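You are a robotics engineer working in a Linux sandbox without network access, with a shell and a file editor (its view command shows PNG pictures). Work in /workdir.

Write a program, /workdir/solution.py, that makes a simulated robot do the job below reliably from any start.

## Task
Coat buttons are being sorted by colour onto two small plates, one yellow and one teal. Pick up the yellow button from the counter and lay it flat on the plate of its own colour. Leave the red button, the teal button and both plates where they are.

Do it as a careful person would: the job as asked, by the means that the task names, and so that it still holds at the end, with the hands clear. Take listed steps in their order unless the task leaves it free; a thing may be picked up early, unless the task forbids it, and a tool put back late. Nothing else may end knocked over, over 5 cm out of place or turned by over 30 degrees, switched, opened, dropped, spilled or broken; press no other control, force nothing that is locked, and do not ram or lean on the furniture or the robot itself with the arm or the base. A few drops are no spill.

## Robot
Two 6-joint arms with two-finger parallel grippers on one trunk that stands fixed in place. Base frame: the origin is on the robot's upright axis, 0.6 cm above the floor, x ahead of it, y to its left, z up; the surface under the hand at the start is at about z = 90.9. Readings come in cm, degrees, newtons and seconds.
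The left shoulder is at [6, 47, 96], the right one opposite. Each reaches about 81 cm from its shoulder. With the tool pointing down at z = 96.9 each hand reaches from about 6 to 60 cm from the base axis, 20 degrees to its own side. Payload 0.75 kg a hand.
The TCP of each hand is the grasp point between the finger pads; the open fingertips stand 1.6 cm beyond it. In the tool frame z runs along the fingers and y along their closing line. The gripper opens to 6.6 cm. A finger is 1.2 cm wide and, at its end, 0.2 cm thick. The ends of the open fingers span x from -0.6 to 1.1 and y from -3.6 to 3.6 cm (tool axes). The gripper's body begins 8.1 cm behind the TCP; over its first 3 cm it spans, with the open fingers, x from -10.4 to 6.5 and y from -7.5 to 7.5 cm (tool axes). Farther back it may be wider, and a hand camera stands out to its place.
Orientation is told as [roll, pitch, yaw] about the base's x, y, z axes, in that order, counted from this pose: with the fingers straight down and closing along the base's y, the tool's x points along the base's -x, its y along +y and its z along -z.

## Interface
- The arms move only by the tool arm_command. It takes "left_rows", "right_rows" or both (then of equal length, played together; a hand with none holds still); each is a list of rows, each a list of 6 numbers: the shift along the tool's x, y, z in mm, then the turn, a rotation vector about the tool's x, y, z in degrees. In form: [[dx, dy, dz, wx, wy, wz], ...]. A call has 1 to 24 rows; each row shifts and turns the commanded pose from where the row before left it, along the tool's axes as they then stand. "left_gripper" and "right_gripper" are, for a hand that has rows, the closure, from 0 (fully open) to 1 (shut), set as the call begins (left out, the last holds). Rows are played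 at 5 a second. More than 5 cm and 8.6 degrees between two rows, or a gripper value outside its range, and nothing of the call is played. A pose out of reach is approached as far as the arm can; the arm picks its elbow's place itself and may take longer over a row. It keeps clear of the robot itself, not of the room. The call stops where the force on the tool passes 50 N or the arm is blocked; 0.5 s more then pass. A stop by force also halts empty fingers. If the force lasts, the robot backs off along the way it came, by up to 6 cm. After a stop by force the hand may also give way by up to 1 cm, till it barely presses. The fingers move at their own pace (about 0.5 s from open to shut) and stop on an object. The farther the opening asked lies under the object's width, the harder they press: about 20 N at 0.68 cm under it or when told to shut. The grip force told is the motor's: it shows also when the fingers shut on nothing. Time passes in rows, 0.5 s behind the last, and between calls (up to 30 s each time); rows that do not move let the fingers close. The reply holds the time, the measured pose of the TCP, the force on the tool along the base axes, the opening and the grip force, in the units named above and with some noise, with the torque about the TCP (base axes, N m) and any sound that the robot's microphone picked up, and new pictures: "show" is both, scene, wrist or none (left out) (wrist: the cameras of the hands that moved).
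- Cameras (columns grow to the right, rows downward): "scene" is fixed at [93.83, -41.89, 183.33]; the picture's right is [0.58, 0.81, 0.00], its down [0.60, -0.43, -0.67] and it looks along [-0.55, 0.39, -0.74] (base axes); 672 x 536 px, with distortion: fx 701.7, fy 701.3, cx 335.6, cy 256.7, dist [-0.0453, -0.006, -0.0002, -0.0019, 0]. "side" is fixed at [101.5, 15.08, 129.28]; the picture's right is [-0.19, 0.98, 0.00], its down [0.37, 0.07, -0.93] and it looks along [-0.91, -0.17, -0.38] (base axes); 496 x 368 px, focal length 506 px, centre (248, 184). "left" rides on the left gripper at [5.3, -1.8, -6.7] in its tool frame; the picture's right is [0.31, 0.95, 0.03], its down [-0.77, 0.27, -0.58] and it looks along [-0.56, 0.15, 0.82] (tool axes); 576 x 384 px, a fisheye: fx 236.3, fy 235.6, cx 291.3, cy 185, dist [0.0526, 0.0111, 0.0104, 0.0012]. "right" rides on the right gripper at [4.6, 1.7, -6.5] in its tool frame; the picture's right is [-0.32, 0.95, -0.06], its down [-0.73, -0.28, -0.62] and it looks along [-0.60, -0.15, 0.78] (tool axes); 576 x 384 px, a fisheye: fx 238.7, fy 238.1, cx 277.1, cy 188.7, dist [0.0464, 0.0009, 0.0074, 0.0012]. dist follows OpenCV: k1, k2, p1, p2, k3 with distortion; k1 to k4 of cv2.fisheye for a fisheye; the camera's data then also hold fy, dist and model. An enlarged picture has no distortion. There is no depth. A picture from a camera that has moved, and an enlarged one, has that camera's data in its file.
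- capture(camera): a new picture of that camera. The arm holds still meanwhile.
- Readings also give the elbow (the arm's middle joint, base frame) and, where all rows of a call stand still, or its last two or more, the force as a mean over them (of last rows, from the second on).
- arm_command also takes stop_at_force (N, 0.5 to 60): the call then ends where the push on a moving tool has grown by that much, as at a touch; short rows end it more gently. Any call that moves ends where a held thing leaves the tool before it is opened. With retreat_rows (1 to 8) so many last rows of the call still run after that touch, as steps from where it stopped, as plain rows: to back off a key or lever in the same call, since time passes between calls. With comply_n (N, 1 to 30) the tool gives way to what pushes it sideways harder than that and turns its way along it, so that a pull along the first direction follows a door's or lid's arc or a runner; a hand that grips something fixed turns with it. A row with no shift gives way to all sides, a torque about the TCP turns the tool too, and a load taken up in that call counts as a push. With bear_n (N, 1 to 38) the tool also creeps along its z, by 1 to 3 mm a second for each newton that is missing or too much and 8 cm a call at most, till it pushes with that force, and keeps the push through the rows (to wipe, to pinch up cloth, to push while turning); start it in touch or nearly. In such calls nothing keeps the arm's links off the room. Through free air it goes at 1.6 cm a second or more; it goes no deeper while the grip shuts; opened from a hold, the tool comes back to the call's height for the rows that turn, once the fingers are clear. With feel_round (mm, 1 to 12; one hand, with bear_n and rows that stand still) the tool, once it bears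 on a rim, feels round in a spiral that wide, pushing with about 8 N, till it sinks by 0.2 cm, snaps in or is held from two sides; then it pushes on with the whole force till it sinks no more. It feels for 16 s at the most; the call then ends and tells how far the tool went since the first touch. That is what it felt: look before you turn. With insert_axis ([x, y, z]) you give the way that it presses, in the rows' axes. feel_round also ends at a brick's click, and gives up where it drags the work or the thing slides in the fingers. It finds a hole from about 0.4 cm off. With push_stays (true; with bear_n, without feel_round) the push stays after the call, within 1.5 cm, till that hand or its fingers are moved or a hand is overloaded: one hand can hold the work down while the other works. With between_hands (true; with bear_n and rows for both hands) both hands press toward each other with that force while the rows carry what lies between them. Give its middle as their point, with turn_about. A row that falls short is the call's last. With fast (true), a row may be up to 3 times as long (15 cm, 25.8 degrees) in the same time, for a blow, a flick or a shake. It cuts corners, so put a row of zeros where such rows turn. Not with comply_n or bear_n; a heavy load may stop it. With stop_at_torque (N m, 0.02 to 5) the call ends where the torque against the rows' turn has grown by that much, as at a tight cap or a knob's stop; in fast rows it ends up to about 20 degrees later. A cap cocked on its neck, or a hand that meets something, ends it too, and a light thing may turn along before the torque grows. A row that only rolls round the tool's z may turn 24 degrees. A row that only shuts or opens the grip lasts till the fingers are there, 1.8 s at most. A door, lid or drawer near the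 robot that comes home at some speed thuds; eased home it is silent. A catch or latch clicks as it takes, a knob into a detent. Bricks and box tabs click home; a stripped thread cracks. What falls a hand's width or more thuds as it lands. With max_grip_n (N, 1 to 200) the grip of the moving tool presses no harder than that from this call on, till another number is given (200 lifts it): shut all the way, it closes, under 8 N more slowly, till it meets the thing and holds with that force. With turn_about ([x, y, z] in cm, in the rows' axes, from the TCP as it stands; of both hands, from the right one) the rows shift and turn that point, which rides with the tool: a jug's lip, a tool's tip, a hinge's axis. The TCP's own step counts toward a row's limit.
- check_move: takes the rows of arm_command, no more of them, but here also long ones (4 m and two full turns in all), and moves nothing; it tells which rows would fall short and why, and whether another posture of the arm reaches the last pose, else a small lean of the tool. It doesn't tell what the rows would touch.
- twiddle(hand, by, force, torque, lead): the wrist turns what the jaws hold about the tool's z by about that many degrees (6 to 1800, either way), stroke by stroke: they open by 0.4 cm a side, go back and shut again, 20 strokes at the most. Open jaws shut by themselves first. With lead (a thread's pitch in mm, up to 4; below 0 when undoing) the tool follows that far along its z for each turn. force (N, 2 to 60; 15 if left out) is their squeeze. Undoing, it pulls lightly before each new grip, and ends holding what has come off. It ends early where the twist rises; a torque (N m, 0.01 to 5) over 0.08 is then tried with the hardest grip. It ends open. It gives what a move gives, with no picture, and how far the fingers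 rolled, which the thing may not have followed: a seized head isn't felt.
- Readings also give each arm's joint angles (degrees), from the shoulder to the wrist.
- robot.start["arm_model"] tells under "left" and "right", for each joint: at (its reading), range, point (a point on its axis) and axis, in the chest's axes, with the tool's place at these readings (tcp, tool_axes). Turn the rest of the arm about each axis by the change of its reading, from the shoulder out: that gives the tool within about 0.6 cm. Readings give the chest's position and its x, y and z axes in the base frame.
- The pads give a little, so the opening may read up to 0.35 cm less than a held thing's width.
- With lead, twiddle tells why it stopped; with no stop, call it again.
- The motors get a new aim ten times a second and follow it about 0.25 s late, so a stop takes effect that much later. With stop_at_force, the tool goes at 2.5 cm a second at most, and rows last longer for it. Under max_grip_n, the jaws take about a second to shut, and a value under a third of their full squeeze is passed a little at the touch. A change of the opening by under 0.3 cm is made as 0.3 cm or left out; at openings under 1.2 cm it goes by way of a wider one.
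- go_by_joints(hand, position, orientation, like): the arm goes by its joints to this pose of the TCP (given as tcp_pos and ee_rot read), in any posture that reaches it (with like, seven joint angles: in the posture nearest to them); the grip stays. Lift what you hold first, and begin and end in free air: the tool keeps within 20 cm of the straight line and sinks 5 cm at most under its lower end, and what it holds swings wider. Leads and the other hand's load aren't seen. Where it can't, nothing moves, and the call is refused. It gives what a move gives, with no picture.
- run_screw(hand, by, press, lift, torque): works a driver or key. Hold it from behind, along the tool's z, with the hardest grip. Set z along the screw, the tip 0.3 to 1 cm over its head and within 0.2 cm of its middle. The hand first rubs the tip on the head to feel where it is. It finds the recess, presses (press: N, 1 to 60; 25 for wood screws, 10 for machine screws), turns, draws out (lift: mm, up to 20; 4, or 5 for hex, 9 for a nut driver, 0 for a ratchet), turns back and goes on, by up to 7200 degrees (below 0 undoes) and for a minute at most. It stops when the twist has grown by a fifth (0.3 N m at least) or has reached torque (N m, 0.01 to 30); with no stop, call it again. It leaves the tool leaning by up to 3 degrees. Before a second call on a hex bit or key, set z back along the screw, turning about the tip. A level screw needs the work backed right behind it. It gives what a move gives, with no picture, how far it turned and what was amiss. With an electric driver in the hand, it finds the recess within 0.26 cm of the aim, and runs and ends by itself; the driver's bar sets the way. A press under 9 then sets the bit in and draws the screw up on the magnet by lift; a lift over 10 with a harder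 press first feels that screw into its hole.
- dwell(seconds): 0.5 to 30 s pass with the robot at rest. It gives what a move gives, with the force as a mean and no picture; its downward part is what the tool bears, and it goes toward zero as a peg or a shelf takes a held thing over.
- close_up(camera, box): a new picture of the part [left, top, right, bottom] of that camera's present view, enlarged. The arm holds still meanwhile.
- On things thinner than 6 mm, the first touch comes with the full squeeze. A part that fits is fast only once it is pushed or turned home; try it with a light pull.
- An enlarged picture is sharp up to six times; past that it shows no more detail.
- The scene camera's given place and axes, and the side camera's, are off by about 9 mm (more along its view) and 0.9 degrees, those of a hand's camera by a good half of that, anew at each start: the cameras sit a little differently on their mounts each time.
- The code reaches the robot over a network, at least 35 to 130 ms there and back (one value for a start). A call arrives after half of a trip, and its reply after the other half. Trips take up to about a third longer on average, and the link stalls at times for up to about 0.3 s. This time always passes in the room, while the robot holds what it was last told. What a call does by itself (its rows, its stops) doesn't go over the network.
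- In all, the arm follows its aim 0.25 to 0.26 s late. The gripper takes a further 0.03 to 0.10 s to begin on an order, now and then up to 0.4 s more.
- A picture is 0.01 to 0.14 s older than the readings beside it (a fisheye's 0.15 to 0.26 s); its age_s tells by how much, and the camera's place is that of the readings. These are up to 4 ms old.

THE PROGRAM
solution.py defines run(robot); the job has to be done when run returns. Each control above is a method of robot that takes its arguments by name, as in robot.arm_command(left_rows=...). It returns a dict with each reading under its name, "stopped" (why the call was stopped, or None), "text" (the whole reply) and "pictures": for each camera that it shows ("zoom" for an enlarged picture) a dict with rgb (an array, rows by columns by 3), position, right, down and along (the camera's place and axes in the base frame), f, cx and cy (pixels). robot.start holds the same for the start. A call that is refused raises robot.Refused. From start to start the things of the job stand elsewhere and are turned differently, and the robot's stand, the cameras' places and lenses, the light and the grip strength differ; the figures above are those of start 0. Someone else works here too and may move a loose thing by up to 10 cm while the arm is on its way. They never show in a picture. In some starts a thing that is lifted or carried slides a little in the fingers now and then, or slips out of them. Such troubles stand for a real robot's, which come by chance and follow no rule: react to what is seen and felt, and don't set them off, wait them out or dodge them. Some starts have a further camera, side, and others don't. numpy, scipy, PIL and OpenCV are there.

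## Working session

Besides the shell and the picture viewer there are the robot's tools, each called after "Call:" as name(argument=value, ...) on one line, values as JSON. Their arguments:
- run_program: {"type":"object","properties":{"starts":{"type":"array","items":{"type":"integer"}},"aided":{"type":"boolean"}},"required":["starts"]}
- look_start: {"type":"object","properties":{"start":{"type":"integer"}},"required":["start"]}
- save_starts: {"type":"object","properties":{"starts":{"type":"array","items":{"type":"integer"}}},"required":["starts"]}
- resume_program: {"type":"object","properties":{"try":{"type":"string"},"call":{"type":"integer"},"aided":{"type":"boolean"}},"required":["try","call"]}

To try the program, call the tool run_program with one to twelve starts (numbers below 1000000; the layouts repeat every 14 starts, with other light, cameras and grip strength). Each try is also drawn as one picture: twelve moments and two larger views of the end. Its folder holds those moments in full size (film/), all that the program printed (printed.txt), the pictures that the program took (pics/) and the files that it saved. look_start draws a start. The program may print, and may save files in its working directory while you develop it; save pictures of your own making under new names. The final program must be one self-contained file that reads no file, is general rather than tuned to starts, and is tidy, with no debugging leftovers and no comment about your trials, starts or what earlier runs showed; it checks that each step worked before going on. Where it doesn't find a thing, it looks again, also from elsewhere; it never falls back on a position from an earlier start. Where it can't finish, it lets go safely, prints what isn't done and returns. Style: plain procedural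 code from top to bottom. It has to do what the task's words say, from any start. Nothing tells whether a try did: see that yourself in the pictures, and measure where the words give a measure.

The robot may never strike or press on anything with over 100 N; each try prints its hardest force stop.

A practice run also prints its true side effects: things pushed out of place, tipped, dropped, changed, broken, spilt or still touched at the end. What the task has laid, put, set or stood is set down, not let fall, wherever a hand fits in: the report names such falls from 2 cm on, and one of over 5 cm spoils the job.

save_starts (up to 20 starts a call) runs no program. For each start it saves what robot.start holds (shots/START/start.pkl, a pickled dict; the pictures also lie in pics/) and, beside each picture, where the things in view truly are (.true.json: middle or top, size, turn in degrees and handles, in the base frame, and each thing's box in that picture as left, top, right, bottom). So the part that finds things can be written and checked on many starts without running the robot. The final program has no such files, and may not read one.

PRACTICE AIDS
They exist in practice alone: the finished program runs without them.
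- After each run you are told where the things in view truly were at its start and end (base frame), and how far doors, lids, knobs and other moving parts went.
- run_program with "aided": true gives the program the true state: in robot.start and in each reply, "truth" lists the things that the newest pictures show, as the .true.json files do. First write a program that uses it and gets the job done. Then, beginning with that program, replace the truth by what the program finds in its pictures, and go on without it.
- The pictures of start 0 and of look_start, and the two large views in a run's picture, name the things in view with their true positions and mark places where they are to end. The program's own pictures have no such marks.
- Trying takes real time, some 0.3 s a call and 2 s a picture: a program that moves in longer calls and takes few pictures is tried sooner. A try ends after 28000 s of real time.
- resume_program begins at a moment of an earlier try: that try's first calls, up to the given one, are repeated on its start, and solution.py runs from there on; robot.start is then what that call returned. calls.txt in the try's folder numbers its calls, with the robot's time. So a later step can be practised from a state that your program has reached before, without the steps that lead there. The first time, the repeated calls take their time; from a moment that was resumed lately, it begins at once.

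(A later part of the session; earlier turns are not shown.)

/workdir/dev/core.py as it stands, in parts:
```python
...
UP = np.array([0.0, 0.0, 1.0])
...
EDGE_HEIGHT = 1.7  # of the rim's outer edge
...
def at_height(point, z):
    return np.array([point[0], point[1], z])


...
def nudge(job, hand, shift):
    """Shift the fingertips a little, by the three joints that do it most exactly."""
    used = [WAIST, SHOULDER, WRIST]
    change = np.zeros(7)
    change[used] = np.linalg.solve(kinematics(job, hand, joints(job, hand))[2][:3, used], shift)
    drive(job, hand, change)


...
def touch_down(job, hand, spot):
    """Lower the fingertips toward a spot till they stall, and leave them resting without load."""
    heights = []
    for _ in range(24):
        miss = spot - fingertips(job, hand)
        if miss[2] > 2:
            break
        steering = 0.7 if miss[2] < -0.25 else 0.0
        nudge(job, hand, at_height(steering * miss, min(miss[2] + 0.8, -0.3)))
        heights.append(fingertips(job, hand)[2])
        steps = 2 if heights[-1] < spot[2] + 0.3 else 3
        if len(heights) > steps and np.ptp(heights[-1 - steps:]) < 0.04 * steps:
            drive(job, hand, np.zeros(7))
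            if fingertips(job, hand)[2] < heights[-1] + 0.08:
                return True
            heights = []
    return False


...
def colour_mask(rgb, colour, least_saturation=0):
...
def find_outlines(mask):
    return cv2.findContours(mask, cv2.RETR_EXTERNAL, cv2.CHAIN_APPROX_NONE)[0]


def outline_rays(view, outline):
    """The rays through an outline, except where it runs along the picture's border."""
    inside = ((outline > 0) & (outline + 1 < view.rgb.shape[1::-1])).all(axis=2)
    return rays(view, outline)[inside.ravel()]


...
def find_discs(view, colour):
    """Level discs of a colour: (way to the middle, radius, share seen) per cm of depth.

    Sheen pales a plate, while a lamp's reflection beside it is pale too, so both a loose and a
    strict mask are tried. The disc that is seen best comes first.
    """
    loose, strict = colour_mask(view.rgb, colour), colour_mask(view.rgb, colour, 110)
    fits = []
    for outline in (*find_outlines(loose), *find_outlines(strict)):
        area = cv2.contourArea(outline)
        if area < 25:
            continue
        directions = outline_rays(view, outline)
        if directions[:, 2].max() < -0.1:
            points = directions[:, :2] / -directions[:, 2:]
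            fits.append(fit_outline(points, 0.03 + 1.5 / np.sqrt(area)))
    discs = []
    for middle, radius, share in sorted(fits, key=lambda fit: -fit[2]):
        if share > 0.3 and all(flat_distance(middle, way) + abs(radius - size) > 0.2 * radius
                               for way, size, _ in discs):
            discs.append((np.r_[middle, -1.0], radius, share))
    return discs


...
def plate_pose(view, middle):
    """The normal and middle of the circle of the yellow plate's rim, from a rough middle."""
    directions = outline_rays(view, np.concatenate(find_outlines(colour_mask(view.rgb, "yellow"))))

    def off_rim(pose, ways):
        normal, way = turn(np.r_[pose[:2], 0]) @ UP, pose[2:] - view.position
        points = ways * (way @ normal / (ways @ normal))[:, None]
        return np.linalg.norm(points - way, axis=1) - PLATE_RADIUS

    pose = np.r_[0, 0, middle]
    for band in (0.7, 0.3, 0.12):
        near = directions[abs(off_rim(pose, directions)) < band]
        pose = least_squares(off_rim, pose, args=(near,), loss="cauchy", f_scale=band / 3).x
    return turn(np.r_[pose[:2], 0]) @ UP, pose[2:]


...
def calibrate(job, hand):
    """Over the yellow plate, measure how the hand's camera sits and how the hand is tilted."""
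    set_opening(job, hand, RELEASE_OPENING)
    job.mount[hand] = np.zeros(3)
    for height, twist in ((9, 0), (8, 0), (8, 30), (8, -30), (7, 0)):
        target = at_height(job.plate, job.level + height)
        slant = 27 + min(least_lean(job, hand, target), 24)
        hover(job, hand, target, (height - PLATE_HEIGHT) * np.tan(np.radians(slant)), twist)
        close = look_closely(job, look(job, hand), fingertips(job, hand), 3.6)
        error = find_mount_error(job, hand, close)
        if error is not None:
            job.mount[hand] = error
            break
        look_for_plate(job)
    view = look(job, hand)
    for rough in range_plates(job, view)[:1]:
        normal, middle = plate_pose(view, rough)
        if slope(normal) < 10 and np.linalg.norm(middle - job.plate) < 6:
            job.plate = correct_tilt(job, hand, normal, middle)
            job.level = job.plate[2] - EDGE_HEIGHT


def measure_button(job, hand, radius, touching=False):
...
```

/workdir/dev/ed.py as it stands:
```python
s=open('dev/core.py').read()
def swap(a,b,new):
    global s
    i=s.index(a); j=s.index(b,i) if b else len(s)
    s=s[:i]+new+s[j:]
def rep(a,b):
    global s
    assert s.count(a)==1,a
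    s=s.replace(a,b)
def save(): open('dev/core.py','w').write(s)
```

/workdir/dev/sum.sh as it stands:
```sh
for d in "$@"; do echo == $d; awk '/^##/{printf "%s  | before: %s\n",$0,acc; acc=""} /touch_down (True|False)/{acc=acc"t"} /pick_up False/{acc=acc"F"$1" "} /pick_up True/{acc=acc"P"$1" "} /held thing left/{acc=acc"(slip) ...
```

Call:
run_program(starts=[86,89,90,91,92,93])

```text
start 86: the program ran to its end; ended at 63 s after 62 calls; force stops 0; side effects: none; picture: runs/016_start86/film.png
truly, at the start (base frame, cm): coat button middle [38.8, 0.9, 91.1], turned -142.0 degrees; used plate middle [52.4, 11.3, 91.9], turned 116.0 degrees; coat button middle [42.7, -3.3, 91.1], turned 95.0 degrees; small plate middle [53.4, 32.9, 91.9], turned 95.0 degrees; coat button middle [53.4, 32.9, 91.6], turned 95.0 degrees; slow cooker dial middle [32.0, 50.8, 96.9], turned to 0.0 degrees (shut 0.0, open 150.0); dishwasher program dial middle [29.5, 17.8, 79.7], turned to 0.0 degrees (shut 0.0, open 240.0); slow cooker lid middle [45.5, 57.3, 111.5], turned -65.0 degrees; slow cooker middle [45.5, 57.2, 100.2], turned -65.0 degrees
truly, at the end (base frame, cm): coat button middle [52.5, 11.1, 91.6], turned -124.0 degrees; used plate middle [52.4, 11.4, 91.9], turned 116.0 degrees; small plate middle [53.4, 32.9, 91.9], turned 95.0 degrees; coat button middle [53.4, 32.9, 91.6], turned 95.0 degrees; coat button middle [42.7, -3.3, 91.1], turned 95.0 degrees; slow cooker dial middle [32.0, 50.8, 96.9], turned to 0.0 degrees (shut 0.0, open 150.0); slow cooker lid middle [45.5, 57.3, 111.5], turned -65.0 degrees; slow cooker middle [45.5, 57.2, 100.2], turned -65.0 degrees
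truly, parts that move: slow cooker dial turns from 0 (shut) to 150 (open) degrees: 0 at the start, 0 to 0 on the way, 0 at the end; dishwasher program dial turns from 0 (shut) to 240 (open) degrees: 0 at the start, 0 to 0 on the way, 0 at the end
The yellow button lies flat on the yellow plate.

start 89: the program ran to its end; ended at 89 s after 80 calls; force stops 0; side effects: none; picture: runs/016_start89/film.png
truly, at the start (base frame, cm): coat button middle [33.4, -1.0, 90.8], turned -104.0 degrees; used plate middle [45.0, 11.3, 91.6], turned -94.0 degrees; coat button middle [38.4, -4.0, 90.8], turned 87.0 degrees; dishwasher start button middle [27.8, -9.2, 78.7], slid to -0.0 (shut 0.0, open 0.2); dishwasher program dial middle [28.3, 18.8, 79.3], turned to 0.0 degrees (shut 0.0, open 240.0); small plate middle [54.1, 30.3, 91.6], turned 87.0 degrees; coat button middle [54.1, 30.3, 91.3], turned 87.0 degrees; slow cooker dial middle [35.5, 51.1, 96.6], turned to 0.0 degrees (shut 0.0, open 150.0)
truly, at the end (base frame, cm): coat button middle [45.0, 11.3, 91.3], turned -86.0 degrees; used plate middle [45.0, 11.4, 91.6], turned -94.0 degrees; small plate middle [54.1, 30.3, 91.6], turned 87.0 degrees; coat button middle [54.1, 30.3, 91.3], turned 87.0 degrees; coat button middle [38.4, -4.0, 90.8], turned 87.0 degrees; slow cooker dial middle [35.5, 51.1, 96.6], turned to 0.0 degrees (shut 0.0, open 150.0); slow cooker lid middle [49.8, 55.6, 111.2], turned -73.0 degrees; dishwasher start button middle [27.8, -9.2, 78.7], slid to -0.0 (shut 0.0, open 0.2); slow cooker middle [49.8, 55.5, 99.9], turned -73.0 degrees; faucet spout middle [66.5, -49.2, 111.2], turned to 0.0 degrees (shut -20.0, open 95.0)
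truly, parts that move: dishwasher start button slides from 0 (shut) to 2 (open) mm: -0 at the start, -0 to -0 on the way, -0 at the end; dishwasher program dial turns from 0 (shut) to 240 (open) degrees: 0 at the start, 0 to 0 on the way, 0 at the end; slow cooker dial turns from 0 (shut) to 150 (open) degrees: 0 at the start, 0 to 0 on the way, 0 at the end; faucet spout turns from -20 (shut) to 95 (open) degrees: 0 at the start, 0 to 0 on the way, 0 at the end
The yellow button lies flat on the yellow plate.

start 90: the program ran to its end; ended at 156 s after 139 calls; force stops 0; side effects: none; picture: runs/016_start90/film.png
truly, at the start (base frame, cm): coat button middle [38.7, -2.7, 92.4], turned 149.0 degrees; used plate middle [50.4, 1.8, 93.2], turned -86.0 degrees; coat button middle [41.7, -9.2, 92.4], turned 91.0 degrees; dishwasher program dial middle [30.1, 12.8, 80.9], turned to 0.0 degrees (shut 0.0, open 240.0); small plate middle [55.1, 26.0, 93.2], turned 91.0 degrees; slow cooker dial middle [35.2, 45.6, 98.2], turned to 0.0 degrees (shut 0.0, open 150.0); coat button middle [55.1, 26.0, 92.9], turned 91.0 degrees; slow cooker lid middle [49.2, 50.9, 112.8], turned -69.0 degrees
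truly, at the end (base frame, cm): coat button middle [49.1, 0.7, 92.9], turned 102.0 degrees; used plate middle [50.2, 2.0, 93.2], turned -87.0 degrees; coat button middle [41.7, -9.2, 92.4], turned 91.0 degrees; slow cooker dial middle [35.2, 45.6, 98.2], turned to 0.0 degrees (shut 0.0, open 150.0); slow cooker lid middle [49.2, 50.9, 112.8], turned -69.0 degrees; slow cooker middle [49.1, 50.9, 101.5], turned -69.0 degrees; small plate middle [55.1, 26.0, 93.2], turned 91.0 degrees; coat button middle [55.1, 26.0, 92.9], turned 91.0 degrees; dish soap bottle middle [80.2, -30.2, 106.8], turned -154.0 degrees
truly, parts that move: dishwasher program dial turns from 0 (shut) to 240 (open) degrees: 0 at the start, 0 to 0 on the way, 0 at the end; slow cooker dial turns from 0 (shut) to 150 (open) degrees: 0 at the start, 0 to 0 on the way, 0 at the end; hot tap turns from 0 (shut) to 70 (open) degrees: 0 at the start, 0 to 0 on the way, 0 at the end; faucet spout turns from -20 (shut) to 95 (open) degrees: 0 at the start, 0 to 0 on the way, 0 at the end
The yellow button lies flat on the yellow plate.

start 91: the program ran to its end; ended at 81 s after 75 calls; force stops 1, the hardest at 50 N; side effects: none; picture: runs/016_start91/film.png
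truly, at the start (base frame, cm): coat button middle [34.5, 12.6, 92.7], turned 38.0 degrees; used plate middle [50.2, 12.4, 93.5], turned 5.0 degrees; coat button middle [40.3, 3.2, 92.7], turned 96.0 degrees; dishwasher program dial middle [26.7, 24.0, 81.2], turned to 0.0 degrees (shut 0.0, open 240.0); small plate middle [50.4, 39.5, 93.5], turned 96.0 degrees; coat button middle [50.4, 39.5, 93.2], turned 96.0 degrees; slow cooker dial middle [28.7, 57.1, 98.4], turned to 0.0 degrees (shut 0.0, open 150.0)
truly, at the end (base frame, cm): coat button middle [50.3, 12.3, 93.2], turned 52.0 degrees; used plate middle [50.2, 12.4, 93.5], turned 5.0 degrees; coat button middle [40.3, 3.2, 92.7], turned 96.0 degrees; small plate middle [50.4, 39.5, 93.5], turned 96.0 degrees; coat button middle [50.4, 39.5, 93.2], turned 96.0 degrees; dishwasher program dial middle [26.7, 24.0, 81.2], turned to 0.0 degrees (shut 0.0, open 240.0); slow cooker dial middle [28.7, 57.1, 98.4], turned to 0.0 degrees (shut 0.0, open 150.0)
truly, parts that move: dishwasher program dial turns from 0 (shut) to 240 (open) degrees: 0 at the start, 0 to 0 on the way, 0 at the end; slow cooker dial turns from 0 (shut) to 150 (open) degrees: 0 at the start, 0 to 0 on the way, 0 at the end
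The yellow button lies flat on the yellow plate.

start 92: the program ran to its end; ended at 86 s after 87 calls; force stops 0; side effects: none; picture: runs/016_start92/film.png
truly, at the start (base frame, cm): coat button middle [35.4, 16.1, 91.5], turned 9.0 degrees; used plate middle [48.9, 10.1, 92.3], turned 93.0 degrees; small plate middle [51.7, 30.3, 92.3], turned 93.0 degrees; coat button middle [51.7, 30.3, 92.0], turned 93.0 degrees; slow cooker dial middle [30.9, 48.9, 97.3], turned to 0.0 degrees (shut 0.0, open 150.0); dishwasher program dial middle [27.2, 16.0, 80.1], turned to 0.0 degrees (shut 0.0, open 240.0); slow cooker lid middle [44.7, 54.9, 111.9], turned -67.0 degrees; slow cooker middle [44.6, 54.9, 100.6], turned -67.0 degrees; coat button middle [39.8, -5.5, 91.5], turned 93.0 degrees; faucet spout middle [72.6, -47.5, 111.9], turned to 0.0 degrees (shut -20.0, open 95.0)
truly, at the end (base frame, cm): coat button middle [49.2, 9.9, 92.0], turned 16.0 degrees; used plate middle [49.0, 10.2, 92.3], turned 93.0 degrees; small plate middle [51.7, 30.3, 92.3], turned 93.0 degrees; coat button middle [51.7, 30.3, 92.0], turned 93.0 degrees; coat button middle [39.8, -5.5, 91.5], turned 93.0 degrees; dishwasher program dial middle [27.2, 16.0, 80.1], turned to 0.0 degrees (shut 0.0, open 240.0); slow cooker middle [44.6, 54.9, 100.6], turned -67.0 degrees; dishwasher start button middle [29.8, -11.9, 79.5], slid to -0.0 (shut 0.0, open 0.2)
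truly, parts that move: slow cooker dial turns from 0 (shut) to 150 (open) degrees: 0 at the start, 0 to 0 on the way, 0 at the end; dishwasher program dial turns from 0 (shut) to 240 (open) degrees: 0 at the start, 0 to 0 on the way, 0 at the end; faucet spout turns from -20 (shut) to 95 (open) degrees: 0 at the start, 0 to 0 on the way, 0 at the end; dishwasher start button slides from 0 (shut) to 2 (open) mm: -0 at the start, -0 to -0 on the way, -0 at the end
The yellow button lies flat on the yellow plate.

start 93: the program ran to its end; ended at 81 s after 73 calls; force stops 0; side effects: none; picture: runs/016_start93/film.png
truly, at the start (base frame, cm): coat button middle [36.0, 10.1, 92.6], turned -38.0 degrees; used plate middle [49.3, -5.5, 93.4], turned -1.0 degrees; coat button middle [37.9, -13.3, 92.6], turned 87.0 degrees; small plate middle [53.5, 21.0, 93.4], turned 87.0 degrees; coat button middle [53.5, 21.0, 93.1], turned 87.0 degrees; slow cooker dial middle [34.8, 41.7, 98.4], turned to 0.0 degrees (shut 0.0, open 150.0); slow cooker lid middle [49.1, 46.2, 113.0], turned -73.0 degrees; slow cooker middle [49.1, 46.2, 101.7], turned -73.0 degrees
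truly, at the end (base frame, cm): coat button middle [48.6, -4.0, 93.1], turned -45.0 degrees; used plate middle [49.7, -5.2, 93.4], turned -3.0 degrees; coat button middle [37.9, -13.3, 92.6], turned 87.0 degrees; small plate middle [53.5, 21.0, 93.4], turned 87.0 degrees; coat button middle [53.5, 21.0, 93.1], turned 87.0 degrees; slow cooker dial middle [34.8, 41.7, 98.4], turned to 0.0 degrees (shut 0.0, open 150.0); slow cooker lid middle [49.1, 46.2, 113.0], turned -73.0 degrees; slow cooker middle [49.1, 46.2, 101.7], turned -73.0 degrees
truly, parts that move: slow cooker dial turns from 0 (shut) to 150 (open) degrees: 0 at the start, 0 to 0 on the way, 0 at the end
The yellow button lies flat on the yellow plate.
```

```bash
cd /workdir; bash dev/sum.sh runs/016_* | paste - -; sed -n '1,/pick_up True/p' runs/016_start91/log.txt | cut -c1-230
```

```text
== runs/016_start86	tP40 t
== runs/016_start89	ttP58 t
== runs/016_start90	tP34 (slip)tttP110 t
== runs/016_start91	ttP51 t
== runs/016_start92	mF24 ttP60 t
== runs/016_start93	ttP48 t
   .  4 travel      r t4 [ 26.52 -19.27 111.54] [0.1, -1.1, 17.5] Fz 10.3 w 6.6 0.0  
   .  5 travel      r t6 [ 25.91 -33.25 115.03] [0.3, -3.4, 34.7] Fz 8.2 w 6.6 0.0  
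   .  6 travel      l t10 [ 40.58  20.17 103.98] [0.2, -2.4, -37.8] Fz -5.8 w 6.6 0.0  
  9 survey None [49.64 12.36 93.25]
 10 update_plate True scene [49.64 12.36 93.25]
 11 spot_button [32.28 14.31 91.65] scene
 11 choose_hand None left
   . 12 set_opening l t13 [ 40.68  20.2  103.96] [0.2, -2.5, -37.8] Fz -8.9 w 3.0 0.0  
   . 13 travel      l t15 [ 45.27  15.55 100.1 ] [-0.1, -2.8, -38.5] Fz -1.4 w 3.0 0.0  
 15 find_mount_error [0.54 0.21 0.41] 
   . 17 travel      l t18 [31.57 15.62 99.19] [0.3, -3.1, -51.3] Fz 5.4 w 3.0 0.0  
   . 18 set_opening l t20 [31.5  15.56 99.2 ] [0.4, -3.1, -51.4] Fz 1.4 w 3.6 0.1  
 20 measure_button True btn [34.32 13.53 91.65] miss [ 2.54 -1.68 -7.95] tilt [ 3.56 -4.54  0.  ] span 0.800 slope 0.0 r 15.4 roll 6.2
 21 update_plate False left [49.73 13.34 94.02]
 21 lies_in_well False 
 21 plan_grip (np.float64(-49.74909558506363), 3) 
   . 22 travel      l t22 [34.11 13.8  95.14] [-5.8, -7.0, -48.9] Fz 7.8 w 3.6 0.1  
 24 measure_button True btn [34.6  12.96 91.65] miss [ 0.2  -0.5  -3.88] tilt [ 3.56 -4.54  0.  ] span 0.800 slope 0.0 r 15.1 roll 0.0
   . 25 settle      l t24 [34.16 13.54 92.7 ] [-5.9, -4.7, -49.1] Fz 5.2 w 3.6 0.0  
   . 26 settle      l t25 [34.21 13.49 92.7 ] [-5.9, -4.8, -48.6] Fz 14.1 w 3.6 0.1  
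   . 27 settle      l t27 [34.25 13.45 92.67] [-5.7, -5.1, -49.8] Fz 12.7 w 3.6 0.0  
   . 28 settle      l t28 [34.26 13.44 92.66] [-5.7, -5.2, -49.9] Fz 16.0 w 3.58 0.0  
   . 29 touch_down  l t30 [34.32 13.37 92.67] [-5.6, -5.4, -50.8] Fz 19.5 w 3.6 0.1  
   . 30 touch_down  l t31 [34.31 13.41 92.67] [-5.6, -5.3, -50.9] Fz 5.4 w 3.6 0.3 stopped in row 4 (left hand): the force on the tool passed its limit at 50 N (the readings are from after the stop); the commanded pose is now the 
   . 31 touch_down  l t33 [34.32 13.39 92.67] [-5.6, -5.4, -51.2] Fz 17.5 w 3.6 0.1  
   . 32 touch_down  l t34 [34.32 13.39 92.67] [-5.6, -5.4, -51.2] Fz 19.9 w 3.6 0.1  
   . 33 touch_down  l t36 [34.32 13.4  92.67] [-5.5, -5.4, -51.3] Fz 6.7 w 3.6 0.1  
 33 touch_down True expected 91.25 got 92.67
 35 measure_button True btn [33.97 13.42 93.07] miss [-0.63  0.37  0.  ] tilt [ 3.56 -4.54  0.  ] span 0.800 slope 0.0 r 15.8 roll 0.3
   . 36 straddle_button l t37 [34.18 13.28 94.38] [-5.4, -7.5, -51.2] Fz 1.1 w 3.6 0.0  
   . 37 travel      l t39 [33.55 13.98 96.21] [-5.6, -6.7, -49.2] Fz -9.5 w 3.6 0.1  
 39 measure_button True btn [33.89 13.5  93.07] miss [ 0.05 -0.14 -3.54] tilt [ 3.56 -4.54  0.  ] span 0.800 slope 0.0 r 15.8 roll 0.2
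   . 40 settle      l t40 [33.57 13.86 93.92] [-5.8, -4.0, -48.9] Fz 0.3 w 3.6 0.0  
   . 41 touch_down  l t42 [33.67 13.73 93.58] [-5.8, -3.9, -48.9] Fz 3.7 w 3.6 0.0  
   . 42 touch_down  l t43 [33.44 14.   93.15] [-6.0, -2.6, -49.0] Fz -2.4 w 3.6 0.0  
   . 43 touch_down  l t44 [33.64 13.8  92.82] [-5.9, -2.7, -48.9] Fz -1.1 w 3.6 0.1  
   . 44 touch_down  l t46 [33.61 13.8  92.73] [-5.9, -2.6, -48.9] Fz -0.8 w 3.6 0.1  
   . 45 touch_down  l t47 [33.62 13.79 92.73] [-5.9, -2.6, -48.8] Fz 4.3 w 3.6 0.3  
   . 46 touch_down  l t49 [33.64 13.79 92.72] [-5.9, -2.6, -48.8] Fz 7.2 w 3.6 0.1  
   . 47 touch_down  l t50 [33.63 13.8  92.72] [-5.8, -2.5, -48.7] Fz -1.5 w 3.6 0.1  
 47 touch_down True expected 92.67 got 92.72
 49 measure_button True btn [33.92 13.42 93.12] miss [-0.   -0.04  0.  ] tilt [ 3.56 -4.54  0.  ] span 0.800 slope 0.0 r 15.8 roll -0.0
   . 50 set_opening l t52 [33.6  13.78 92.72] [-5.8, -2.5, -48.8] Fz -0.4 w 2.23 33.0  
   . 51 settle      l t54 [33.46 13.68 96.  ] [-5.7, -6.4, -48.8] Fz -3.1 w 2.23 33.0  
 51 pick_up True 
```

```bash
cd /workdir && for s in 90 93; do echo == $s; grep -E "survey|measure_button|touch_down (True|False)|plan_grip|pick_up|held|spot_button|choose|mount|update_plate True (left|right)" runs/016_start$s/log.txt | cut -c1-150; done
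```

```text
== 90
  3 survey None [51.13  2.64 94.29]
  5 spot_button [40.61 -1.86 92.69] scene
  7 choose_hand None left
 12 find_mount_error [ 0.1  -0.25  0.26] 
 17 measure_button True btn [38.39 -2.31 92.69] miss [-1.43 -1.3  -6.68] tilt [ 2.05 -0.37  0.  ] span 0.800 slope 0.0 r 12.8 roll 2.1
 18 update_plate True left [49.56  2.54 93.99]
 18 plan_grip (np.float64(-56.71302378907048), 11) 
 21 measure_button True btn [38.3  -2.27 92.69] miss [ 0.02 -0.09 -3.54] tilt [ 2.05 -0.37  0.  ] span 0.800 slope 0.0 r 12.2 roll -0.0
 29 touch_down True expected 92.29 got 92.15
 31 measure_button True btn [38.41 -2.32 92.55] miss [0.05 0.03 0.  ] tilt [ 2.05 -0.37  0.  ] span 0.800 slope 0.0 r 12.2 roll -0.0
 34 pick_up True 
 35 update_plate True left [49.61  2.63 93.85]
   . 36 travel      l t38 [38.46 -2.22 95.09] [-1.5, -15.2, -56.3] Fz 5.4 w 0.0 26.1 stopped in row 3 (left hand): the held thing left the tool; the c
 39 update_plate True left [49.56  2.66 93.85]
 40 spot_button [ 54.39 -16.05  92.55] left
 43 choose_hand None right
 49 find_mount_error [ 0.66  0.86 -1.26] 
 55 measure_button True btn [ 54.99 -18.6   92.55] miss [ 1.62 -1.9  -7.62] tilt [-1.63 -2.87  0.  ] span 0.800 slope 0.0 r 20.1 roll -2.6
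 56 update_plate True right [50.44  0.96 93.92]
 56 plan_grip (np.float64(30.11055071882138), 9) 
 59 measure_button True btn [ 55.02 -18.61  92.56] miss [ 0.11 -0.19 -3.17] tilt [-1.63 -2.87  0.  ] span 0.800 slope 0.0 r 20.1 roll -0.0
 71 touch_down True expected 92.16 got 92.32
 73 measure_button True btn [ 54.87 -18.72  92.72] miss [-0.24 -0.3   0.  ] tilt [-1.63 -2.87  0.  ] span 0.800 slope 0.0 r 20.2 roll 0.2
 77 measure_button True btn [ 54.98 -18.62  92.72] miss [ 0.31  0.14 -3.79] tilt [-1.63 -2.87  0.  ] span 0.800 slope 0.0 r 20.1 roll 0.2
 88 touch_down True expected 92.32 got 92.34
 90 measure_button True btn [ 54.87 -18.73  92.74] miss [-0.33 -0.11  0.  ] tilt [-1.63 -2.87  0.  ] span 0.800 slope 0.0 r 20.2 roll 0.3
 94 measure_button True btn [ 54.97 -18.61  92.74] miss [-0.11  0.05 -4.14] tilt [-1.63 -2.87  0.  ] span 0.800 slope 0.0 r 20.1 roll -0.0
105 touch_down True expected 92.34 got 92.34
107 measure_button True btn [ 54.93 -18.73  92.74] miss [-0.02 -0.15  0.  ] tilt [-1.63 -2.87  0.  ] span 0.800 slope 0.0 r 20.2 roll 0.1
110 pick_up True 
117 update_plate True right [50.23  1.13 94.04]
129 touch_down True expected 92.84 got 92.84
132 update_plate True right [50.04  1.46 94.04]
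133 spot_button [48.9   0.13 93.34] right
133 choose_hand None right
137 measure_button True btn [48.88  0.2  93.34] miss [ 0.69  1.03 -6.46] tilt [-1.63 -2.87  0.  ] span 0.800 slope 0.0 r 1.7 roll -3.3
138 update_plate True right [50.01  1.43 94.04]
== 93
  3 survey None [49.65 -5.46 94.51]
  5 spot_button [37.2  10.38 92.91] scene
  7 choose_hand None left
 12 find_mount_error [0.1  0.15 0.17] 
 17 measure_button True btn [36.19 10.08 92.91] miss [-0.4  -1.11 -6.4 ] tilt [0.16 2.62 0.  ] span 0.800 slope 0.0 r 20.7 roll -1.8
 18 plan_grip (np.float64(-50.724362365848144), 17) 
 21 measure_button True btn [35.89  9.73 92.91] miss [-0.31 -0.39 -3.75] tilt [0.16 2.62 0.  ] span 0.800 slope 0.0 r 20.6 roll 0.2
 30 touch_down True expected 92.51 got 92.48
 32 measure_button True btn [35.79  9.76 92.88] miss [-0.25  0.15  0.  ] tilt [0.16 2.62 0.  ] span 0.800 slope 0.0 r 20.7 roll 0.1
 36 measure_button True btn [35.88  9.69 92.88] miss [ 0.26 -0.38 -3.43] tilt [0.16 2.62 0.  ] span 0.800 slope 0.0 r 20.6 roll 0.1
 44 touch_down True expected 92.48 got 92.47
 46 measure_button True btn [35.78  9.75 92.87] miss [-0.18  0.14  0.  ] tilt [0.16 2.62 0.  ] span 0.800 slope 0.0 r 20.7 roll 0.2
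 48 pick_up True 
 55 update_plate True left [48.99 -6.11 94.17]
 63 touch_down True expected 92.97 got 92.99
 66 update_plate True left [49.38 -5.81 94.17]
 67 spot_button [48.15 -4.54 93.47] left
 67 choose_hand None left
 71 measure_button True btn [48.25 -4.41 93.47] miss [ 0.97 -0.95 -6.45] tilt [0.16 2.62 0.  ] span 0.800 slope 0.0 r 1.8 roll -1.9
 72 update_plate True left [49.42 -5.62 94.17]
```

```bash
cd /workdir && cat > /tmp/e.py <<'E'
import sys; sys.path.insert(0,'dev')
from ed import *
rep('''            job.level = job.plate[2] - EDGE_HEIGHT
''','''            level = job.plate[2] - EDGE_HEIGHT
            job.button, job.level = job.button + (level - job.level) * UP, level
''')
rep('''        nudge(job, hand, at_height(steering * miss, min(miss[2] + 0.8, -0.3)))
''','''        descent = 0.3 if heights else max(-miss[2] - 0.8, 0.3)
        nudge(job, hand, at_height(steering * miss, -descent))
''')
save()
E
python3 /tmp/e.py; python3 dev/lint.py dev/core.py; cat dev/core.py dev/tail_plain.py > solution.py && python3 -c "import solution"
```

```text
dups []
unused ['run']
undefined give_up reason
undefined run reason
long [] 850
```

Call:
run_program(starts=[91,94,96])

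```text
start 91: the program ran to its end; ended at 62 s after 58 calls; force stops 0; side effects: none; picture: runs/017_start91/film.png
truly, at the start (base frame, cm): coat button middle [34.5, 12.6, 92.7], turned 38.0 degrees; used plate middle [50.2, 12.4, 93.5], turned 5.0 degrees; coat button middle [40.3, 3.2, 92.7], turned 96.0 degrees; dishwasher program dial middle [26.7, 24.0, 81.2], turned to 0.0 degrees (shut 0.0, open 240.0); small plate middle [50.4, 39.5, 93.5], turned 96.0 degrees; coat button middle [50.4, 39.5, 93.2], turned 96.0 degrees; slow cooker dial middle [28.7, 57.1, 98.4], turned to 0.0 degrees (shut 0.0, open 150.0)
truly, at the end (base frame, cm): coat button middle [50.0, 12.4, 93.2], turned 53.0 degrees; used plate middle [50.0, 12.2, 93.5], turned 6.0 degrees; coat button middle [40.3, 3.2, 92.7], turned 96.0 degrees; small plate middle [50.4, 39.5, 93.5], turned 96.0 degrees; coat button middle [50.4, 39.5, 93.2], turned 96.0 degrees; dishwasher program dial middle [26.7, 24.0, 81.2], turned to 0.0 degrees (shut 0.0, open 240.0); slow cooker dial middle [28.7, 57.1, 98.4], turned to 0.0 degrees (shut 0.0, open 150.0)
truly, parts that move: dishwasher program dial turns from 0 (shut) to 240 (open) degrees: 0 at the start, 0 to 0 on the way, 0 at the end; slow cooker dial turns from 0 (shut) to 150 (open) degrees: 0 at the start, 0 to 0 on the way, 0 at the end
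The yellow button lies flat on the yellow plate.

start 94: the program ran to its end; ended at 78 s after 80 calls; force stops 0; side effects: none; picture: runs/017_start94/film.png
truly, at the start (base frame, cm): coat button middle [36.8, 15.8, 91.4], turned -130.0 degrees; used plate middle [50.0, 10.1, 92.2], turned -176.0 degrees; coat button middle [43.4, -1.0, 91.4], turned 90.0 degrees; dishwasher program dial middle [32.4, 21.2, 79.9], turned to 0.0 degrees (shut 0.0, open 240.0); dishwasher start button middle [33.1, -6.8, 79.3], slid to -0.0 (shut 0.0, open 0.2); dishwasher power button middle [33.3, 27.2, 79.3], slid to -0.0 (shut 0.0, open 0.2); small plate middle [57.7, 33.9, 92.2], turned 90.0 degrees; coat button middle [57.7, 33.9, 91.9], turned 90.0 degrees; slow cooker dial middle [38.2, 53.9, 97.1], turned to 0.0 degrees (shut 0.0, open 150.0); slow cooker lid middle [52.3, 58.9, 111.8], turned -70.0 degrees; slow cooker middle [52.3, 58.9, 100.5], turned -70.0 degrees
truly, at the end (base frame, cm): coat button middle [50.3, 10.1, 91.9], turned -126.0 degrees; used plate middle [50.0, 10.1, 92.2], turned -176.0 degrees; coat button middle [43.4, -1.0, 91.4], turned 90.0 degrees; small plate middle [57.7, 33.9, 92.2], turned 90.0 degrees; coat button middle [57.7, 33.9, 91.9], turned 90.0 degrees; dishwasher program dial middle [32.4, 21.2, 79.9], turned to 0.0 degrees (shut 0.0, open 240.0); dishwasher power button middle [33.3, 27.2, 79.3], slid to -0.0 (shut 0.0, open 0.2); dishwasher start button middle [33.1, -6.8, 79.3], slid to -0.0 (shut 0.0, open 0.2); slow cooker dial middle [38.2, 53.9, 97.1], turned to 0.0 degrees (shut 0.0, open 150.0); slow cooker middle [52.3, 58.9, 100.5], turned -70.0 degrees
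truly, parts that move: dishwasher program dial turns from 0 (shut) to 240 (open) degrees: 0 at the start, 0 to 0 on the way, 0 at the end; dishwasher start button slides from 0 (shut) to 2 (open) mm: -0 at the start, -0 to -0 on the way, -0 at the end; dishwasher power button slides from 0 (shut) to 2 (open) mm: -0 at the start, -0 to -0 on the way, -0 at the end; slow cooker dial turns from 0 (shut) to 150 (open) degrees: 0 at the start, 0 to 0 on the way, 0 at the end
The yellow button lies flat on the yellow plate.

start 96: the program ran to its end; ended at 77 s after 66 calls; force stops 0; side effects: none; picture: runs/017_start96/film.png
truly, at the start (base frame, cm): coat button middle [38.1, 1.6, 91.1], turned -37.0 degrees; used plate middle [54.0, 6.7, 91.9], turned -82.0 degrees; coat button middle [43.0, -6.2, 91.1], turned 87.0 degrees; dishwasher program dial middle [32.8, 16.5, 79.7], turned to 0.0 degrees (shut 0.0, open 240.0); small plate middle [58.6, 28.1, 91.9], turned 87.0 degrees; coat button middle [58.6, 28.1, 91.6], turned 87.0 degrees; slow cooker dial middle [39.9, 48.9, 96.9], turned to 0.0 degrees (shut 0.0, open 150.0)
truly, at the end (base frame, cm): coat button middle [54.1, 6.3, 91.6], turned -19.0 degrees; used plate middle [54.0, 6.2, 91.9], turned -82.0 degrees; coat button middle [43.0, -6.2, 91.1], turned 87.0 degrees; small plate middle [58.6, 28.1, 91.9], turned 87.0 degrees; coat button middle [58.6, 28.1, 91.6], turned 87.0 degrees; slow cooker dial middle [39.9, 48.9, 96.9], turned to 0.0 degrees (shut 0.0, open 150.0); slow cooker lid middle [54.3, 53.4, 111.5], turned -73.0 degrees; slow cooker middle [54.2, 53.3, 100.2], turned -73.0 degrees
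truly, parts that move: dishwasher program dial turns from 0 (shut) to 240 (open) degrees: 0 at the start, 0 to 0 on the way, 0 at the end; slow cooker dial turns from 0 (shut) to 150 (open) degrees: 0 at the start, 0 to 0 on the way, 0 at the end
The yellow button lies flat on the yellow plate.
```

```bash
cd /workdir && cat > /tmp/e.py <<'E'
import sys; sys.path.insert(0,'dev')
from ed import *
rep('''def outline_rays''','''def colour_outlines(view, colour):
    """Outlines by a loose mask, which allows for sheen, and a strict one, which omits glare."""
    return [outline for least_saturation in (0, 110)
            for outline in find_outlines(colour_mask(view.rgb, colour, least_saturation))]


def outline_rays''')
swap('''    """Level discs of a colour''','''        area = cv2.contourArea(outline)''','''    """Level discs, the best seen first: (way to the middle, radius, share seen) per cm of depth."""
    fits = []
    for outline in colour_outlines(view, colour):
''')
rep('''np.concatenate(find_outlines(colour_mask(view.rgb, "yellow")))''','''np.concatenate(colour_outlines(view, "yellow"))''')
save()
E
python3 /tmp/e.py; python3 dev/lint.py dev/core.py; cat dev/core.py dev/tail.py > solution.py && python3 -c "import solution"
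```

```text
dups []
unused ['run']
undefined give_up reason
undefined run reason
long [] 851
```

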